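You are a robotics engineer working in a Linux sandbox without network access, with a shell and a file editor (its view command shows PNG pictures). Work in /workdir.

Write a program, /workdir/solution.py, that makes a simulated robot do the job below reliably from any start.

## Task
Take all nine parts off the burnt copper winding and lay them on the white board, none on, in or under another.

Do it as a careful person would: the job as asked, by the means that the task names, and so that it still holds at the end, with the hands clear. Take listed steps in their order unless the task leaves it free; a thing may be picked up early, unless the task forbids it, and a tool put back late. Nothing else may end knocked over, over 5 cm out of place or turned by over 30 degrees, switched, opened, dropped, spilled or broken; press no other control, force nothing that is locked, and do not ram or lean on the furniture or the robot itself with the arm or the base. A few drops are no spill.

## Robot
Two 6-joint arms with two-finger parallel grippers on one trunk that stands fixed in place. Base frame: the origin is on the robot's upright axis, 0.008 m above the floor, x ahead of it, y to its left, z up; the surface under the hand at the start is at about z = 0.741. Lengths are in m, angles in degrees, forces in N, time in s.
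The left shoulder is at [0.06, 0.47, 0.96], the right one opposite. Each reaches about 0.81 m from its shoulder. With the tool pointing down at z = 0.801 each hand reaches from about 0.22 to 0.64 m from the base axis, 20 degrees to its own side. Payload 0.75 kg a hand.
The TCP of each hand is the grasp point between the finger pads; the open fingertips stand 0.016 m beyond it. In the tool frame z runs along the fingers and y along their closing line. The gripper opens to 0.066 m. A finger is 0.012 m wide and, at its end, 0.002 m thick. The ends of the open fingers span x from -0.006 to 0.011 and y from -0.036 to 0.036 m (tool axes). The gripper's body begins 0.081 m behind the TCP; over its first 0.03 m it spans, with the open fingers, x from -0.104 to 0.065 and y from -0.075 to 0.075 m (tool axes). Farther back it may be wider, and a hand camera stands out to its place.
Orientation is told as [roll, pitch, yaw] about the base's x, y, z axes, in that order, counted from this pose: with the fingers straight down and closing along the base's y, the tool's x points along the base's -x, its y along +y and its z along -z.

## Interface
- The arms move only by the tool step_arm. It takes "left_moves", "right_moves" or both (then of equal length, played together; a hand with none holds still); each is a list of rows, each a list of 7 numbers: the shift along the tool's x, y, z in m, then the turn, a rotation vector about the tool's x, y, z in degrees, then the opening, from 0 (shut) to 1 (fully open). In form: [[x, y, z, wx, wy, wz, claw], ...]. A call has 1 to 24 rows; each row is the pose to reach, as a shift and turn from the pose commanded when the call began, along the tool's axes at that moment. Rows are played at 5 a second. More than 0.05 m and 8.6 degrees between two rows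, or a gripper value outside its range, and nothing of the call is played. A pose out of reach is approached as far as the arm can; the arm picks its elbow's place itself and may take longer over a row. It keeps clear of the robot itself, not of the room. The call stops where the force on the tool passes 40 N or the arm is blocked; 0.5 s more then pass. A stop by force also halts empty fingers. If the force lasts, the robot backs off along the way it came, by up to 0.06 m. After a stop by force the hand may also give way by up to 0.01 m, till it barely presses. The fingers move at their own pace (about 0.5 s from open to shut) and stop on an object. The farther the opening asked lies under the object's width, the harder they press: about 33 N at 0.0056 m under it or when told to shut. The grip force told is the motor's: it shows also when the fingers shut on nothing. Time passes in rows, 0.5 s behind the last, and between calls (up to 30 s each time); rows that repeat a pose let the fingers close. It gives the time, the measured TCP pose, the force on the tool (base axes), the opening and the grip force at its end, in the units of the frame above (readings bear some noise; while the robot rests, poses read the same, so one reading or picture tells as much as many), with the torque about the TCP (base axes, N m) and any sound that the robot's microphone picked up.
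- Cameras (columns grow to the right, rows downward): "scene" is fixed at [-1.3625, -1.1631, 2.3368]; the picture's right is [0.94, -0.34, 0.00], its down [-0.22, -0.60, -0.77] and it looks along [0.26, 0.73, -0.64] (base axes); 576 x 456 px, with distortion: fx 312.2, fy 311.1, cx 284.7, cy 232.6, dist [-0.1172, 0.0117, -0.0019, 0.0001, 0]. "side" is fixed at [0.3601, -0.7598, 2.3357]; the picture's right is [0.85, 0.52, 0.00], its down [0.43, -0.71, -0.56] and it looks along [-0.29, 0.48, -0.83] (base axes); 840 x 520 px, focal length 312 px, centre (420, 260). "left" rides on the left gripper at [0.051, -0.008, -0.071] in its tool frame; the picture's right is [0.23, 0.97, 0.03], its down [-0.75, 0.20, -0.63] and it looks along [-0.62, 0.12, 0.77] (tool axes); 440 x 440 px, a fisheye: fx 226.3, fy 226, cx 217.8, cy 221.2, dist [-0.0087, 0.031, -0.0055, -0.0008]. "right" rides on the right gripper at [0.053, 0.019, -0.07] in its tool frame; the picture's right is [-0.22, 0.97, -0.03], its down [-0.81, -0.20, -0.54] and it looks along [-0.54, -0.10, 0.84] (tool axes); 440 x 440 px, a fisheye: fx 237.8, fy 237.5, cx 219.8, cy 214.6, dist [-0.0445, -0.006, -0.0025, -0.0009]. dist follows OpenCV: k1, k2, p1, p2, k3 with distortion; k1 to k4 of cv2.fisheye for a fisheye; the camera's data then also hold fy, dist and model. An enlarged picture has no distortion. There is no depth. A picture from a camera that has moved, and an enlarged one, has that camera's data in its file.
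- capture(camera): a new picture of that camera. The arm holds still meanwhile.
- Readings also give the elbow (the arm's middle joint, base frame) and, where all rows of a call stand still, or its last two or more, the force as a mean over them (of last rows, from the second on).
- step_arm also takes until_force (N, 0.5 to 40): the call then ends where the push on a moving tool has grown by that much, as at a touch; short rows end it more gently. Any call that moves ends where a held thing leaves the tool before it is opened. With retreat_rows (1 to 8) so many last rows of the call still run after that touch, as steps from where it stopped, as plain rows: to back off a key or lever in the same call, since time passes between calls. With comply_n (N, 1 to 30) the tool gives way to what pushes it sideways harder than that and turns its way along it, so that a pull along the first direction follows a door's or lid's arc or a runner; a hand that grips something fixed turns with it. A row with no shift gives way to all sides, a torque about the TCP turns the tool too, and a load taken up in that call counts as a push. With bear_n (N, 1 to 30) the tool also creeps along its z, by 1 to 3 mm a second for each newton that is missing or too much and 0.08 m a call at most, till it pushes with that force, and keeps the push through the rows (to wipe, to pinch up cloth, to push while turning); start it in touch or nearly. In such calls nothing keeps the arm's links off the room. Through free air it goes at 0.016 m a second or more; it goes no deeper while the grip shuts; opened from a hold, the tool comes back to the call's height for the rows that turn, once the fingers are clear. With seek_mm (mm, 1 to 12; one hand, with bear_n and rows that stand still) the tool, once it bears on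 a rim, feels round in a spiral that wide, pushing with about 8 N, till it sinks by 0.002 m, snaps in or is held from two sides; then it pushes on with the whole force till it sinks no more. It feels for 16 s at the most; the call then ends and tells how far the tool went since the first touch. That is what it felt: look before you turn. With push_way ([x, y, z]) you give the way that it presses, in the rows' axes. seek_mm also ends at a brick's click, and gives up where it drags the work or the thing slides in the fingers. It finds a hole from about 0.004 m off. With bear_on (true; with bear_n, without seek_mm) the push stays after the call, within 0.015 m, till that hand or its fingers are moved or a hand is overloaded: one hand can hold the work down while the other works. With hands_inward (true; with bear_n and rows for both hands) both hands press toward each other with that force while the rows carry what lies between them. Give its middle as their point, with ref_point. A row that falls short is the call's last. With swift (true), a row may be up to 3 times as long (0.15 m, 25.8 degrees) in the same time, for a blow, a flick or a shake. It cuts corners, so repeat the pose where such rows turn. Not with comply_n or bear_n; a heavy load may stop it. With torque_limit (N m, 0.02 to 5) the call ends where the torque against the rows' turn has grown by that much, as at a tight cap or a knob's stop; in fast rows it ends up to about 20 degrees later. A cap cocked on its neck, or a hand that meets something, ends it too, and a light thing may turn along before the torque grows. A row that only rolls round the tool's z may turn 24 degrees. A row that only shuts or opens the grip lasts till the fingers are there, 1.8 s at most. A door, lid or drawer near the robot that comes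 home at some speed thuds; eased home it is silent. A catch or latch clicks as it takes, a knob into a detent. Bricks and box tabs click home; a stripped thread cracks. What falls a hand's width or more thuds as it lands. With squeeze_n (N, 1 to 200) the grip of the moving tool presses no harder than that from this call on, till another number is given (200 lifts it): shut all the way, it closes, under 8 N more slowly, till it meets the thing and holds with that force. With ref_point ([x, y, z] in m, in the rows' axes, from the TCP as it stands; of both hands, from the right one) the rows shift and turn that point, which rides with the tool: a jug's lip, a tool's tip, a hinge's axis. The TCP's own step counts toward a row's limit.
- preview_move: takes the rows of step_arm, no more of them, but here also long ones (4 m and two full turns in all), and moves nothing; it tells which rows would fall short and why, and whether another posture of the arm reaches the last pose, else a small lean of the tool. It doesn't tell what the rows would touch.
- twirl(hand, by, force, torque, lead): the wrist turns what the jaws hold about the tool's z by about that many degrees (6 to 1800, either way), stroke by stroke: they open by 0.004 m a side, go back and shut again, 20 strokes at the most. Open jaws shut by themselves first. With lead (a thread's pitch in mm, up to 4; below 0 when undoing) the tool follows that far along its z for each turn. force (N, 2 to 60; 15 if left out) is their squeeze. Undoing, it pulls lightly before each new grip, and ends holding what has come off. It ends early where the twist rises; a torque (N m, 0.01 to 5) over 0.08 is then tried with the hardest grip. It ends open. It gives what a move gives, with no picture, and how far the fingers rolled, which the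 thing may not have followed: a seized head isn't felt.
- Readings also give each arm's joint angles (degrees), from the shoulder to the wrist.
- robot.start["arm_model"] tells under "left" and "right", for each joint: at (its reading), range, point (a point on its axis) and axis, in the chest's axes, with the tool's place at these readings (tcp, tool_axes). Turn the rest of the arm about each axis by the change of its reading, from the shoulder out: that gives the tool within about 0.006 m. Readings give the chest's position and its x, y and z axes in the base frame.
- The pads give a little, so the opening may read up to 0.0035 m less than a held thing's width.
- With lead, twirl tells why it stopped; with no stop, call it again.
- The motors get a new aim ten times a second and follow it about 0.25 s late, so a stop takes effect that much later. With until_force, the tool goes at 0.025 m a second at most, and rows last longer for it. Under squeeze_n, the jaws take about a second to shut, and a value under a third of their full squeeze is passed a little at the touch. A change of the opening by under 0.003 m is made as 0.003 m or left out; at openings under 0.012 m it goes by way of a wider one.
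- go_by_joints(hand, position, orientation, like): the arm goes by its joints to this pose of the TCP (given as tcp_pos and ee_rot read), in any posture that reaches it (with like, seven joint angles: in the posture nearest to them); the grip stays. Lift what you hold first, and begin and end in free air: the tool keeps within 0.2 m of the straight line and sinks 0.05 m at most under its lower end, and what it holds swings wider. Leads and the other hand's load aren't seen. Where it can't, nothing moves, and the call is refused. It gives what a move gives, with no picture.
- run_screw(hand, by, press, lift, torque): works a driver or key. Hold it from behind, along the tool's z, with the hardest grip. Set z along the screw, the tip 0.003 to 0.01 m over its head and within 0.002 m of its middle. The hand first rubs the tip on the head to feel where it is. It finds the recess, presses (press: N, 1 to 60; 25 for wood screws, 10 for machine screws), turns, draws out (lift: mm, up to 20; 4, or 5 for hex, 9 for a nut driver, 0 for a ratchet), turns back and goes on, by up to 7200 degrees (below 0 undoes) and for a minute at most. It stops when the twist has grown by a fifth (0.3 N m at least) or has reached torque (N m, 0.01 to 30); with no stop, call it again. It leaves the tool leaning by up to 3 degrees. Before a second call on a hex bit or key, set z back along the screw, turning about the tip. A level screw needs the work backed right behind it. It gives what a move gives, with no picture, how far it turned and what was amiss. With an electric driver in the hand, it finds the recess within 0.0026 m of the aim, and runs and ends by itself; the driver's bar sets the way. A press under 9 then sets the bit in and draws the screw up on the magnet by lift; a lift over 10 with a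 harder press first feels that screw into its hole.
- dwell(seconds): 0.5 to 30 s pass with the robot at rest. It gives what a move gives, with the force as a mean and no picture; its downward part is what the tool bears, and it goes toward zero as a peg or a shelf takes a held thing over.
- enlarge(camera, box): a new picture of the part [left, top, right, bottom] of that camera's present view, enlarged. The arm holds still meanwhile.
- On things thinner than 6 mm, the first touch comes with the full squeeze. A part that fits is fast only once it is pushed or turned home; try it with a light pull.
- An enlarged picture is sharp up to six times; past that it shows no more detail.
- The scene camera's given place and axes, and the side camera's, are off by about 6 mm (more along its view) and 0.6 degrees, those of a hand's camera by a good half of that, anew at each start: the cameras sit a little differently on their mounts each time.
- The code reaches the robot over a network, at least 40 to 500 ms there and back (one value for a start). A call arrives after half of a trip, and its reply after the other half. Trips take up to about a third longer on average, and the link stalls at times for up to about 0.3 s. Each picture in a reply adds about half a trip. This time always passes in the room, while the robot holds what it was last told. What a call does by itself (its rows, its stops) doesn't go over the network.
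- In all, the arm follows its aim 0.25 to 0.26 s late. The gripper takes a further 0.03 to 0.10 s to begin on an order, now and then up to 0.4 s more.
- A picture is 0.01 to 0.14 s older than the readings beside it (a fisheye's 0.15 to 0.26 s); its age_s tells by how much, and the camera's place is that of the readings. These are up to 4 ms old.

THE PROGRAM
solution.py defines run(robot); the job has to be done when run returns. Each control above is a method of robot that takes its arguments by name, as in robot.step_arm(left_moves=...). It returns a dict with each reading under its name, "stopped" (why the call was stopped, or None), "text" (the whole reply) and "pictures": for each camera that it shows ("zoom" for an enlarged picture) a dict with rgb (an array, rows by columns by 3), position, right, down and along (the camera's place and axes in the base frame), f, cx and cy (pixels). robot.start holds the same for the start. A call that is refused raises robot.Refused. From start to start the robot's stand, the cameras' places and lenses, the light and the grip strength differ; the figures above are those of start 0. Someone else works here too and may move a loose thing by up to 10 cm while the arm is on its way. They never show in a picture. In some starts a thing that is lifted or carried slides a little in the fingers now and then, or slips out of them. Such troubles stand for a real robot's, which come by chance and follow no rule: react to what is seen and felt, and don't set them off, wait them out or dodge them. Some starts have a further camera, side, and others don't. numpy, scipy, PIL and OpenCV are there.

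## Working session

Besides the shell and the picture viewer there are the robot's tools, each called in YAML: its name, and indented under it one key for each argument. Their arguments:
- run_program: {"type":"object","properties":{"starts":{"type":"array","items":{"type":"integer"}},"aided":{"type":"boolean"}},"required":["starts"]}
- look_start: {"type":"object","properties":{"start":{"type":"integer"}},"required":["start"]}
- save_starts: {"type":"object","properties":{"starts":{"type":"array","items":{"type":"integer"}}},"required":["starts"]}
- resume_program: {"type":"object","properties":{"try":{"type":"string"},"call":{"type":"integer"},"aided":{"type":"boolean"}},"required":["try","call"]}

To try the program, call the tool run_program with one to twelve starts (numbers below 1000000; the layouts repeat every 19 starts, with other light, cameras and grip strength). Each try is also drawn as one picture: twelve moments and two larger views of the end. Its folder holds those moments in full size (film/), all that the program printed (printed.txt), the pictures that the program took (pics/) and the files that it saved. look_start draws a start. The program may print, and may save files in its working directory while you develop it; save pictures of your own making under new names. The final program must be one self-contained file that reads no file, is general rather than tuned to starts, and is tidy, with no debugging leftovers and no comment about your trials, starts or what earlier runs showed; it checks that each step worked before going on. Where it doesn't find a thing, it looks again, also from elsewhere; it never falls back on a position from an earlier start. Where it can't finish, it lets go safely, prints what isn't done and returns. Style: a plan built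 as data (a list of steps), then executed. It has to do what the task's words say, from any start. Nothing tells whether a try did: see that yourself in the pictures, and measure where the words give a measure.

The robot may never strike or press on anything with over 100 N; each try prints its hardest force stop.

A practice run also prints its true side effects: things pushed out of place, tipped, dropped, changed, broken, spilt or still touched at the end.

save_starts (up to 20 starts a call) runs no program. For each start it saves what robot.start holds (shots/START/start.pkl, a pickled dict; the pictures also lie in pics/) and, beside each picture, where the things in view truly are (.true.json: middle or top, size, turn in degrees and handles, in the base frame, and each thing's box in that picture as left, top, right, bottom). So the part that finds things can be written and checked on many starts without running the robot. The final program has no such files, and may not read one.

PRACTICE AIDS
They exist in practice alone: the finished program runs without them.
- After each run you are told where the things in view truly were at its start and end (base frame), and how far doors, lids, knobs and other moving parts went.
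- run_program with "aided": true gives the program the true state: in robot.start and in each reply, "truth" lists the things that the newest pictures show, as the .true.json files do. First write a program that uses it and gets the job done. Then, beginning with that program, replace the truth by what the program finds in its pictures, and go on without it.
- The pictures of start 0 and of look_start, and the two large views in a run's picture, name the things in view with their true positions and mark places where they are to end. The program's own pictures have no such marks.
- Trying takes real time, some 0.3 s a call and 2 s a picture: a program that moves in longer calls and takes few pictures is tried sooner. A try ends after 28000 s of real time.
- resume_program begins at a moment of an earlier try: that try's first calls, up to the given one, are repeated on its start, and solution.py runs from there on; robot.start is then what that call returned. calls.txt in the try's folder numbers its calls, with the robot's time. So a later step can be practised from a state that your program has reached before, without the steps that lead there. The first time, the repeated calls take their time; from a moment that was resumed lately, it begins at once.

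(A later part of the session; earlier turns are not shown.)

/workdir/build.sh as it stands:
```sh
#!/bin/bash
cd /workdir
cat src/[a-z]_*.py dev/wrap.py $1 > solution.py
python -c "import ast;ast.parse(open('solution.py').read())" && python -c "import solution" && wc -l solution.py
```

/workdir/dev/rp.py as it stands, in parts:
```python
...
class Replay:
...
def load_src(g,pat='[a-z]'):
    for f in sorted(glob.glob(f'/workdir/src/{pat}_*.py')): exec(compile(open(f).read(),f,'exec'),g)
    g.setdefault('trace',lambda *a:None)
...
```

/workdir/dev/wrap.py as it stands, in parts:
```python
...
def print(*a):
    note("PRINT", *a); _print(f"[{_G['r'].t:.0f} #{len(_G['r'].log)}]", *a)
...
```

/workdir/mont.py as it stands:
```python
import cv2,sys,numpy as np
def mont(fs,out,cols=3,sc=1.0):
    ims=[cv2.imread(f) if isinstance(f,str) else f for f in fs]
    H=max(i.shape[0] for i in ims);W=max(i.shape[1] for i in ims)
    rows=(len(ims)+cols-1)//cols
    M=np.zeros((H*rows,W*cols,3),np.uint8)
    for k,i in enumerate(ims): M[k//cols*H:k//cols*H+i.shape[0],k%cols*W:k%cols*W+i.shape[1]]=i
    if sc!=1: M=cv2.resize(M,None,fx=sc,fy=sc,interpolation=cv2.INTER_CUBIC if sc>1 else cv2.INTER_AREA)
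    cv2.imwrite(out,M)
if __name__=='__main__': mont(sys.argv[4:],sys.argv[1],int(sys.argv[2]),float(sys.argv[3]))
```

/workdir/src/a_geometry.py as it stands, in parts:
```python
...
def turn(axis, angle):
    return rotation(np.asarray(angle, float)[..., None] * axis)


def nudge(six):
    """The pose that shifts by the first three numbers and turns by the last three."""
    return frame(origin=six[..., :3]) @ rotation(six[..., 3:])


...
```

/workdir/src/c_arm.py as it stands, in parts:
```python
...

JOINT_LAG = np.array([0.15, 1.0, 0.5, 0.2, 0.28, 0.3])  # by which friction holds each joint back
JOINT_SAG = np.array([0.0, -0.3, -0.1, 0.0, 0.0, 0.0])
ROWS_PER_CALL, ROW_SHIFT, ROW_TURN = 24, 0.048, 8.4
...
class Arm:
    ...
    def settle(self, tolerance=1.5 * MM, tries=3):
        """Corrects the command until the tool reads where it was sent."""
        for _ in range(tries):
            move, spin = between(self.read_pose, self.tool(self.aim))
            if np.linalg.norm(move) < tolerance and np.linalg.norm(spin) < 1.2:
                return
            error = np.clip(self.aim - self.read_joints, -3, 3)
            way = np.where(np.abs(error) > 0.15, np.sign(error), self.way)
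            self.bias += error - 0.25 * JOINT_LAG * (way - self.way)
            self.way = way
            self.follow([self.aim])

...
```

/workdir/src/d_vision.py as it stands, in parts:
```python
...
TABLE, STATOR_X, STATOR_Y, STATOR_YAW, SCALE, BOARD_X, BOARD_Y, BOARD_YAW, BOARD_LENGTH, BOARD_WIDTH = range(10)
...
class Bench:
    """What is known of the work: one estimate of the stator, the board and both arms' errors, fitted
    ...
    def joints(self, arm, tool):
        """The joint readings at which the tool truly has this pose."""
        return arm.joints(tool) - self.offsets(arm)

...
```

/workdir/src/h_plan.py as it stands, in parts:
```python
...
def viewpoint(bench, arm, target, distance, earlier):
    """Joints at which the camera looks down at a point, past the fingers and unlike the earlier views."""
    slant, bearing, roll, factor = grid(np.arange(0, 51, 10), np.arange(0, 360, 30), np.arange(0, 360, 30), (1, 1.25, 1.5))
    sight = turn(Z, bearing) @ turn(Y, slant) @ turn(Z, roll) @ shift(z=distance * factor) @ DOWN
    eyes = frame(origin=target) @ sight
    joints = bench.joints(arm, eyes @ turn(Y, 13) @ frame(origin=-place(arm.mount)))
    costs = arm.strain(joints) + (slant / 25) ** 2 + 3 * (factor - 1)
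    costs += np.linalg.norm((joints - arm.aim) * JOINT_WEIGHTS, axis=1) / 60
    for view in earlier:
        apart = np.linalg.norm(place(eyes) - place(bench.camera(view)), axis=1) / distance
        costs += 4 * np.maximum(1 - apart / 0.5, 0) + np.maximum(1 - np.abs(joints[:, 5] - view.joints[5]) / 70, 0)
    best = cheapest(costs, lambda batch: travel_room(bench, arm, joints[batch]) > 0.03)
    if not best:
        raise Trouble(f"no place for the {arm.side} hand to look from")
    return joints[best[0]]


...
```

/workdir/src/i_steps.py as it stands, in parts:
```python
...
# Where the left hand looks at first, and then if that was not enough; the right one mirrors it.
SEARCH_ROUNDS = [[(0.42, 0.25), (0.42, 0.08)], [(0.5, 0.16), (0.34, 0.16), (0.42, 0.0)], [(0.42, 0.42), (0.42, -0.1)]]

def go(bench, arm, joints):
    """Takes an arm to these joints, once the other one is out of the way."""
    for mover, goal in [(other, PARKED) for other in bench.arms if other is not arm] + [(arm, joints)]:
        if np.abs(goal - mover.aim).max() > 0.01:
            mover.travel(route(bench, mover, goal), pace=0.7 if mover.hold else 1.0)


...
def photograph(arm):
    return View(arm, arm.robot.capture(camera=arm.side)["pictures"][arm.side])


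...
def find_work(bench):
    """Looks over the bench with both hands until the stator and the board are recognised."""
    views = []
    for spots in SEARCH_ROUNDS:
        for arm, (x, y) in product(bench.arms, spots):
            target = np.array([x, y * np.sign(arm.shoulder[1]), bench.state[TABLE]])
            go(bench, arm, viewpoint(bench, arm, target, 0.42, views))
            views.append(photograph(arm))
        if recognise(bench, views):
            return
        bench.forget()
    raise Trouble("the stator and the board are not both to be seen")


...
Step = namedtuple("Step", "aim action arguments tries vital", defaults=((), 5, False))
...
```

View /workdir/tmp/m.png

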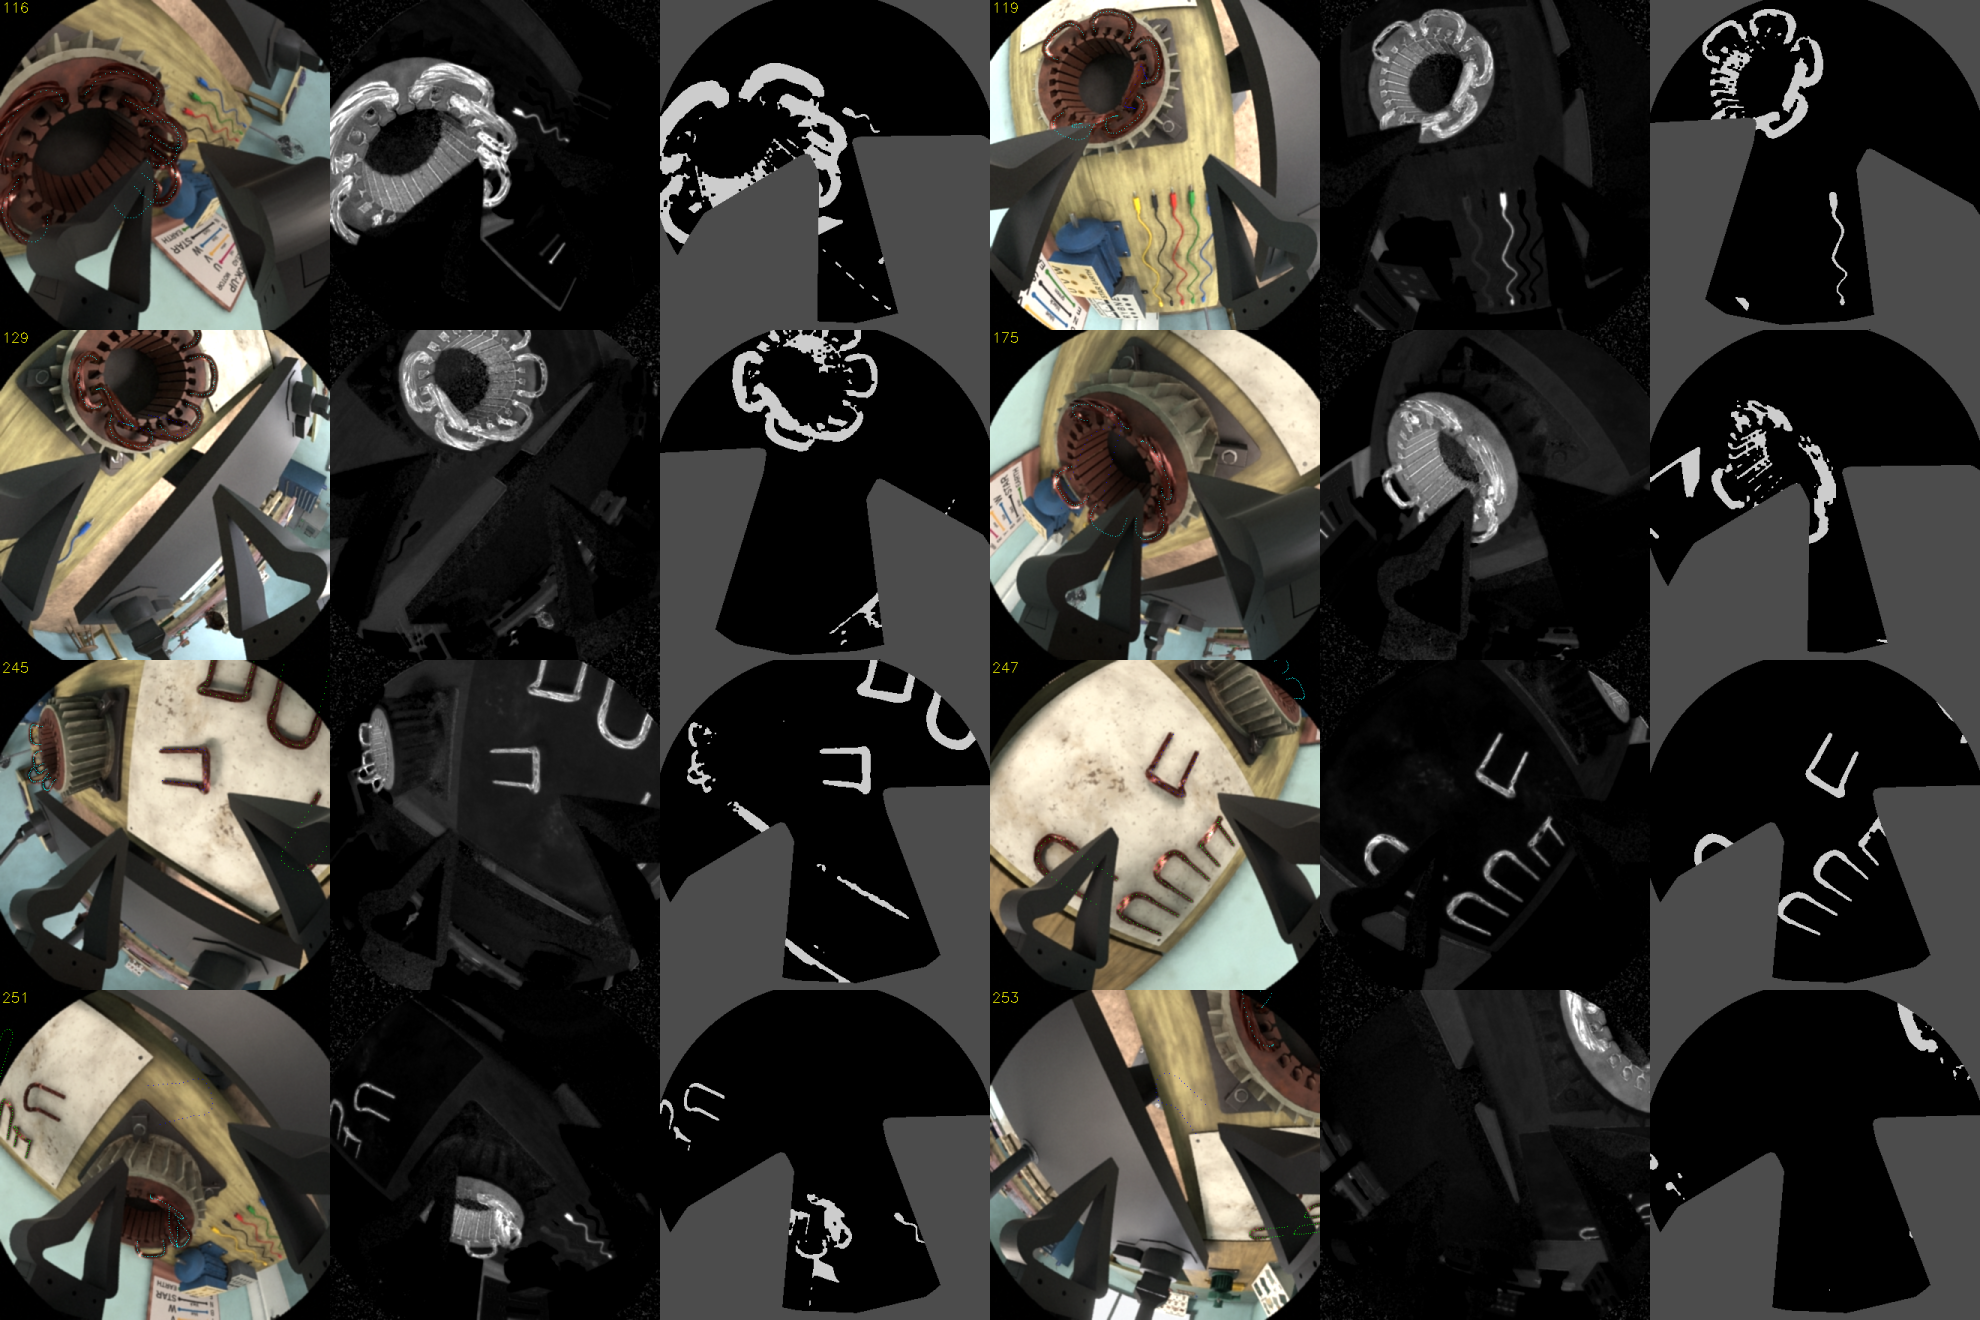

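```bash
cd /workdir && cat > dev/t8.py <<'EOF'
from rp import *
load_src(globals())
np.set_printoptions(precision=2,suppress=True,linewidth=200)
for d in sys.argv[1:]:
    r=Replay(d);b=Bench(r)
    for a in b.arms:
        cmd=a.read_pose;prev=a.read_joints;D=[];n=0
        for i,(nm,k,rep) in enumerate(r.log):
            if a.side+'_moves' not in k: continue
            rows=np.array(k[a.side+'_moves']);P=cmd@nudge(rows[:,:6]);Q=a.joints(np.vstack([cmd[None],P]));cmd=P[-1];a.reading=rep
            q=a.read_joints
            if rep['stopped']: cmd=a.read_pose
            else:
                D.append((Q[-1]-q,Q[-1]-Q[max(-len(Q),-5)],q-prev,len(rows)))
                if 30<i<125 and d.endswith('t0') and a.side=='left': print(i+1,len(rows),'dcmd',Q[-1]-Q[0],'dq',q-prev,'cmd-q',Q[-1]-q)
            prev=q
        E=np.array([x[0] for x in D]);C=np.array([x[1] for x in D]);M=np.array([x[2] for x in D])
        print(d,a.side)
        for j in range(6):
            print('  j',j,'up',np.percentile(E[(C[:,j]>.3)&(M[:,j]>.3),j],[5,25,50,75,95]),'down',np.percentile(E[(C[:,j]<-.3)&(M[:,j]<-.3),j],[5,25,50,75,95]))
EOF
python dev/t8.py runs/005_start0 runs/005_start12
```

```text
32 20 dcmd [  6.79   0.49   2.04  -0.71  25.05 137.16] dq [  7.16   0.43   2.03  -0.57  24.49 136.68] cmd-q [-0.27  0.13 -0.15 -0.38 -0.04  0.34]
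34 4 dcmd [-1.27  0.12  4.89 -0.4  -4.63  0.72] dq [-1.27  0.15  3.83 -0.52 -4.05  1.01] cmd-q [-0.26  0.1   0.91 -0.27 -0.62  0.05]
35 1 dcmd [-0.11 -2.1   0.51 -0.07 -0.34 -0.7 ] dq [-0.18 -0.05  0.82 -0.06 -0.7  -0.71] cmd-q [-0.2  -1.96  0.59 -0.28 -0.26  0.07]
36 1 dcmd [ 0.06 -0.55 -1.06 -0.01  0.78  0.92] dq [-0.08 -0.38 -0.77  0.    0.8   0.35] cmd-q [-0.05 -2.13  0.3  -0.29 -0.27  0.63]
37 1 dcmd [ 0.14 -0.18  1.21 -0.01 -0.86  0.11] dq [ 0.01 -0.27  0.57 -0.08 -0.47  0.71] cmd-q [ 0.08 -2.04  0.95 -0.22 -0.66  0.03]
38 5 dcmd [-1.37  2.72  3.   -0.46 -3.89  0.7 ] dq [-1.03  0.55  3.13 -0.5  -3.9   0.63] cmd-q [-0.26  0.13  0.82 -0.18 -0.65  0.11]
39 1 dcmd [-0.21  0.26 -0.98  0.12  0.04 -0.98] dq [-0.15  0.32 -0.27  0.2  -0.07 -1.18] cmd-q [-0.33  0.07  0.12 -0.25 -0.54  0.3 ]
40 2 dcmd [0. 0. 0. 0. 0. 0.] dq [ 0.31  0.25 -0.08  0.57  0.13 -1.84] cmd-q [-0.63 -0.18  0.2  -0.82 -0.67  2.15]
41 2 dcmd [0. 0. 0. 0. 0. 0.] dq [-0.26  0.03  0.01 -0.42 -0.12  2.09] cmd-q [-0.38 -0.2   0.19 -0.41 -0.55  0.06]
42 6 dcmd [ 2.9  -2.54 -6.92  1.02  8.17 -1.74] dq [ 2.48 -0.66 -6.63  0.59  7.56 -1.88] cmd-q [ 0.04 -2.09 -0.11  0.02  0.05  0.2 ]
43 9 dcmd [ -4.73  -6.13  -5.92  17.33   5.37 -51.57] dq [ -4.41  -6.2   -6.1   17.18   5.52 -51.17] cmd-q [-0.29 -2.02  0.07  0.18 -0.09 -0.19]
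45 15 dcmd [ -17.48   -5.68    9.95   22.34   -7.87 -107.39] dq [ -17.65   -5.78    9.23   22.69   -7.43 -107.47] cmd-q [-0.12 -1.92  0.79 -0.18 -0.54 -0.12]
47 21 dcmd [-11.56  19.72  -7.44  31.39   9.06 120.11] dq [-11.42  17.76  -6.88  31.     8.71 120.18] cmd-q [-0.26  0.03  0.23  0.22 -0.19 -0.19]
49 4 dcmd [ 2.07 -2.76  5.97  0.62 -4.99 -1.93] dq [ 1.73 -0.47  5.08  0.76 -4.42 -1.54] cmd-q [ 0.08 -2.26  1.12  0.08 -0.76 -0.57]
50 1 dcmd [ 0.28 -1.07  1.28 -0.   -0.57  0.07] dq [ 0.24 -0.82  0.98  0.07 -0.28 -0.06] cmd-q [ 0.12 -2.52  1.42  0.01 -1.06 -0.44]
51 5 dcmd [ 1.85  1.45  3.19  0.6  -3.68 -1.  ] dq [ 1.69 -0.06  4.39  0.64 -4.73 -1.36] cmd-q [ 0.29 -1.01  0.22 -0.02 -0.01 -0.08]
52 1 dcmd [ 0.23 -0.   -1.65 -0.08  1.18  0.93] dq [ 0.28 -0.03 -0.83 -0.65  1.29  1.  ] cmd-q [ 0.24 -0.98 -0.59  0.55 -0.13 -0.15]
53 2 dcmd [0. 0. 0. 0. 0. 0.] dq [-0.19  0.18 -0.23 -0.75  0.27  2.22] cmd-q [ 0.43 -1.15 -0.36  1.3  -0.39 -2.37]
54 2 dcmd [0. 0. 0. 0. 0. 0.] dq [ 0.08 -0.13  0.19  0.6  -0.16 -1.96] cmd-q [ 0.35 -1.02 -0.55  0.7  -0.24 -0.41]
55 6 dcmd [-3.84  0.73 -7.8  -1.15  7.91  2.49] dq [-3.32 -0.28 -8.44 -0.07  7.63  2.03] cmd-q [-0.16 -0.02  0.09 -0.37  0.04  0.05]
56 17 dcmd [ 10.83 -15.    -1.13 -28.83  -5.76 118.58] dq [ 10.44 -12.87  -1.37 -28.87  -5.19 118.38] cmd-q [ 0.22 -2.14  0.33 -0.33 -0.52  0.25]
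58 12 dcmd [-13.08  -3.98  16.01  20.72  -6.98 -82.36] dq [-12.72  -4.36  15.8   20.22  -7.   -81.98] cmd-q [-0.13 -1.77  0.54  0.17 -0.5  -0.13]
60 24 dcmd [   7.38    7.68  -15.87  -13.45   10.47 -154.85] dq [   7.05    5.64  -14.96  -12.94    9.79 -154.65] cmd-q [ 0.2   0.28 -0.36 -0.33  0.17 -0.33]
61 2 dcmd [ 0.31  0.25 -0.65 -0.57  0.44 -6.81] dq [ 0.42  0.56 -1.26 -0.73  0.91 -6.87] cmd-q [ 0.09 -0.03  0.24 -0.17 -0.31 -0.27]
63 15 dcmd [ 59.52 -50.64  37.3  -17.24   2.9  149.1 ] dq [ 59.9  -50.03  37.2  -17.88   2.38 148.83] cmd-q [-0.29 -0.64  0.34  0.47  0.22  0.  ]
67 24 dcmd [-35.44  35.67 -14.96  -5.03 -25.62 136.04] dq [-35.39  34.33 -13.91  -4.5  -25.2  135.73] cmd-q [-0.33  0.71 -0.71 -0.07 -0.2   0.31]
68 2 dcmd [-1.51  1.5  -0.62 -0.22 -1.1   6.04] dq [-1.56  1.83 -0.97 -0.12 -0.89  6.1 ] cmd-q [-0.27  0.37 -0.36 -0.17 -0.41  0.25]
70 10 dcmd [-13.14 -15.97  -7.48  11.77  18.38 -74.54] dq [-13.15 -14.21  -7.74  11.58  18.01 -73.97] cmd-q [-0.27 -1.39 -0.1   0.02 -0.04 -0.32]
72 11 dcmd [ 29.6   25.6   -6.32 -25.01 -21.42  92.57] dq [ 29.25  24.3   -6.61 -25.07 -21.1   92.08] cmd-q [ 0.08 -0.08  0.2   0.08 -0.36  0.17]
74 24 dcmd [   8.92    2.     -5.61    2.56   31.79 -158.61] dq [   8.94    1.86   -5.24    2.17   31.35 -157.92] cmd-q [ 0.07  0.06 -0.17  0.47  0.08 -0.52]
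75 3 dcmd [  0.77   0.17  -0.48   0.19   2.7  -13.68] dq [  0.86   0.2   -0.46   0.31   2.46 -13.88] cmd-q [-0.02  0.03 -0.19  0.35  0.33 -0.31]
77 11 dcmd [ -6.16 -33.26  53.7  -22.48 -31.51 -51.45] dq [ -5.74 -32.09  53.11 -22.33 -30.81 -51.15] cmd-q [-0.43 -1.14  0.4   0.19 -0.38 -0.61]
79 10 dcmd [-43.95  16.07 -51.04  46.78  13.47 -85.48] dq [-44.11  14.47 -49.97  46.85  12.79 -85.95] cmd-q [-0.27  0.46 -0.67  0.12  0.3  -0.15]
81 15 dcmd [ 60.89 -31.79  32.8   -8.54  13.31 149.11] dq [ 61.29 -30.45  31.69  -9.15  13.38 149.41] cmd-q [-0.66 -0.88  0.44  0.72  0.23 -0.45]
85 14 dcmd [-46.55  41.87 -17.83  13.22 -26.7   36.33] dq [-47.23  40.67 -17.09  14.04 -25.86  35.59] cmd-q [ 0.02  0.32 -0.29 -0.1  -0.61  0.29]
87 7 dcmd [ -5.69   2.02 -11.81  -5.02  14.55  28.92] dq [ -5.65   2.1  -11.88  -4.6   13.87  28.82] cmd-q [-0.03  0.24 -0.22 -0.53  0.06  0.4 ]
89 15 dcmd [-10.42   1.41   4.    13.89   0.44  80.92] dq [-10.29   1.67   2.96  13.32   0.8   80.96] cmd-q [-0.16 -0.02  0.81  0.04 -0.3   0.36]
91 24 dcmd [  10.01    7.75   -7.56   -9.56    0.99 -154.94] dq [   9.72    7.39   -6.24   -9.24    0.57 -154.04] cmd-q [ 0.13  0.34 -0.5  -0.28  0.12 -0.54]
92 1 dcmd [ 0.13  0.1  -0.09 -0.12  0.01 -2.04] dq [ 0.05  0.2  -0.29 -0.03  0.12 -2.27] cmd-q [ 0.2   0.24 -0.31 -0.37  0.01 -0.31]
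94 4 dcmd [ 0.63  0.46  4.91  0.75 -5.   -0.59] dq [ 0.7   0.28  4.19  0.36 -4.79 -0.78] cmd-q [ 0.13  0.43  0.41  0.02 -0.2  -0.13]
95 1 dcmd [-0.56  0.96  0.27 -0.86  1.09  0.79] dq [-0.28  1.25  0.03 -0.52  0.84  0.28] cmd-q [-0.16  0.14  0.65 -0.32  0.06  0.39]
96 5 dcmd [ 1.06  1.12  2.78  0.54 -4.52 -0.96] dq [ 0.76  1.15  2.53  0.17 -3.81 -0.19] cmd-q [ 0.15  0.12  0.9   0.05 -0.66 -0.39]
97 2 dcmd [0. 0. 0. 0. 0. 0.] dq [-0.14  0.06  0.05 -0.28 -0.15  0.5 ] cmd-q [ 0.29  0.06  0.85  0.33 -0.51 -0.89]
98 19 dcmd [ -0.09  -2.95 -18.35  -0.58  20.01   6.  ] dq [  0.02  -2.91 -17.29  -0.13  19.51   4.99] cmd-q [ 0.18  0.02 -0.21 -0.12 -0.01  0.12]
99 17 dcmd [ -6.25  18.62   7.35 -49.1  -57.24 -31.97] dq [ -5.89  18.66   6.29 -47.79 -56.43 -32.65] cmd-q [-0.18 -0.03  0.86 -1.43 -0.82  0.79]
101 3 dcmd [-0.03  1.73  0.87 -1.38 -2.11  2.39] dq [ 0.01  1.91  0.57 -1.48 -1.9   2.19] cmd-q [-0.23 -0.21  1.16 -1.34 -1.04  0.99]
102 1 dcmd [-0.27 -2.54  1.64 -1.32 -1.17  0.58] dq [-0.21 -0.04  1.66 -1.44 -1.16  0.85] cmd-q [-0.29 -2.71  1.14 -1.21 -1.05  0.72]
103 1 dcmd [-0.05 -0.97 -0.08  0.45  0.03 -0.76] dq [-0.06 -1.01  0.32 -0.07 -0.38 -0.22] cmd-q [-0.28 -2.67  0.73 -0.68 -0.64  0.19]
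104 10 dcmd [  1.76   6.41   7.04 -12.99  -7.85  16.3 ] dq [  1.46   3.54   7.04 -12.65  -7.79  16.13] cmd-q [ 0.02  0.2   0.74 -1.02 -0.7   0.35]
105 2 dcmd [0. 0. 0. 0. 0. 0.] dq [ 0.09  0.37  0.   -0.57 -0.15  0.43] cmd-q [-0.07 -0.17  0.73 -0.45 -0.54 -0.08]
106 5 dcmd [  2.03 -11.25  10.6   -2.75   0.99   4.44] dq [ 2.04 -9.3  10.79 -2.59  0.58  4.13] cmd-q [-0.08 -2.11  0.55 -0.62 -0.14  0.23]
107 20 dcmd [ 53.69 -65.26  17.93  53.62  65.96  15.11] dq [ 54.17 -66.75  18.12  52.12  65.6   15.92] cmd-q [-0.56 -0.63  0.36  0.88  0.22 -0.58]
runs/005_start0 left
  j 0 up [-0.79 -0.34 -0.06  0.12  0.29] down [-0.42 -0.27 -0.19 -0.08  0.25]
  j 1 up [-0.01  0.25  0.47  0.66  1.03] down [-2.2  -1.57 -0.93 -0.44  0.08]
  j 2 up [-0.57 -0.25  0.3   0.55  0.97] down [-1.3  -0.66 -0.39 -0.14  0.23]
  j 3 up [-0.44 -0.04  0.15  0.45  0.94] down [-1.3  -0.29  0.08  0.42  0.76]
  j 4 up [-0.28  0.05  0.34  0.72  1.13] down [-0.89 -0.57 -0.29 -0.01  0.45]
  j 5 up [-0.75  0.01  0.31  0.63  1.27] down [-1.24 -0.51 -0.27  0.08  0.55]
runs/005_start0 right
  j 0 up [0.11 0.45 0.67 0.86 1.16] down [-0.17  0.37  1.39  1.83  2.18]
  j 1 up [-0.08  0.25  0.55  0.77  1.17] down [-1.86 -1.36 -0.71 -0.32  0.48]
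  j 2 up [-1.72 -1.29 -0.34  0.14  0.67] down [-2.23 -1.14 -0.8  -0.41 -0.  ]
  j 3 up [-2.03 -1.58 -1.3  -0.75 -0.13] down [-2.26 -1.83 -1.42 -1.03 -0.43]
  j 4 up [-0.06  0.36  0.71  1.09  1.46] down [-0.55 -0.11  0.2   0.59  1.08]
  j 5 up [0.05 0.39 0.81 1.2  1.52] down [-0.76 -0.4   0.11  0.62  1.32]
runs/005_start12 left
  j 0 up [0.3  0.78 0.96 1.08 1.27] down [-0.06  0.06  0.21  0.29  0.46]
  j 1 up [-0.63 -0.21 -0.09  0.04  0.22] down [-2.95 -2.27 -0.98 -0.8  -0.71]
  j 2 up [-0.31  0.02  0.1   0.24  0.37] down [-1.3  -1.05 -0.8  -0.66 -0.37]
  j 3 up [-1.2  -1.03 -0.79 -0.64 -0.46] down [-1.97 -1.39 -1.24 -1.05 -0.87]
  j 4 up [0.02 0.25 0.34 0.43 0.54] down [-0.6  -0.32 -0.22 -0.09  0.24]
  j 5 up [0.09 0.61 0.86 1.02 1.37] down [-0.3  -0.04  0.05  0.22  0.52]
runs/005_start12 right
  j 0 up [-0.    0.12  0.18  0.33  0.88] down [-0.47 -0.28 -0.15  0.12  0.81]
  j 1 up [0.05 0.23 0.34 0.5  0.69] down [-2.07 -1.76 -1.43 -0.95 -0.68]
  j 2 up [0.05 0.32 0.5  0.61 0.85] down [-0.8  -0.52 -0.33 -0.2   0.04]
  j 3 up [-0.8  -0.53 -0.29  0.08  0.52] down [-1.2  -0.88 -0.68 -0.33  0.03]
  j 4 up [-0.18  0.01  0.16  0.31  0.52] down [-0.62 -0.49 -0.3  -0.13  0.04]
  j 5 up [-0.03  0.44  0.62  0.78  1.08] down [-0.39 -0.18  0.03  0.23  0.42]
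```

```bash
cd /workdir && cat > dev/only_survey.py <<'EOF'

def make_plan(bench):
    def shots(bench):
        views=[]
        for spots in SEARCH_ROUNDS[:2]:
            for arm, (x, y) in product(bench.arms, spots):
                target = np.array([x, y * np.sign(arm.shoulder[1]), bench.state[TABLE]])
                go(bench, arm, viewpoint(bench, arm, target, 0.44, views))
                views.append(photograph(arm))
    return [Step("x", shots)]
EOF
python - <<'EOF'
def sub(f,a,b):
    s=open(f).read();assert a in s,(f,a);open(f,'w').write(s.replace(a,b))
sub('/workdir/src/i_steps.py',"[[(0.42, 0.25), (0.42, 0.08)], [(0.5, 0.16), (0.34, 0.16), (0.42, 0.0)], [(0.42, 0.42), (0.42, -0.1)]]","[[(0.42, 0.25), (0.42, 0.12), (0.42, 0.0)], [(0.5, 0.16), (0.34, 0.16)], [(0.42, 0.42), (0.42, -0.1)]]")
sub('/workdir/src/i_steps.py',"target, 0.42, views","target, 0.44, views")
sub('/workdir/src/c_arm.py',"[0.15, 1.0, 0.5, 0.2, 0.28, 0.3]","[0.2, 1.05, 0.45, 0.2, 0.25, 0.27]")
sub('/workdir/src/c_arm.py',"[0.0, -0.3, -0.1, 0.0, 0.0, 0.0]","[0.0, -0.6, 0.0, 0.0, 0.0, 0.0]")
sub('/workdir/src/c_arm.py',"0.25 * JOINT_LAG","0.1 * JOINT_LAG")
sub('/workdir/src/h_plan.py',"turn(Y, 13)","turn(Y, 15)")
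EOF
./build.sh dev/only_survey.py
```

```text
1564 solution.py
```

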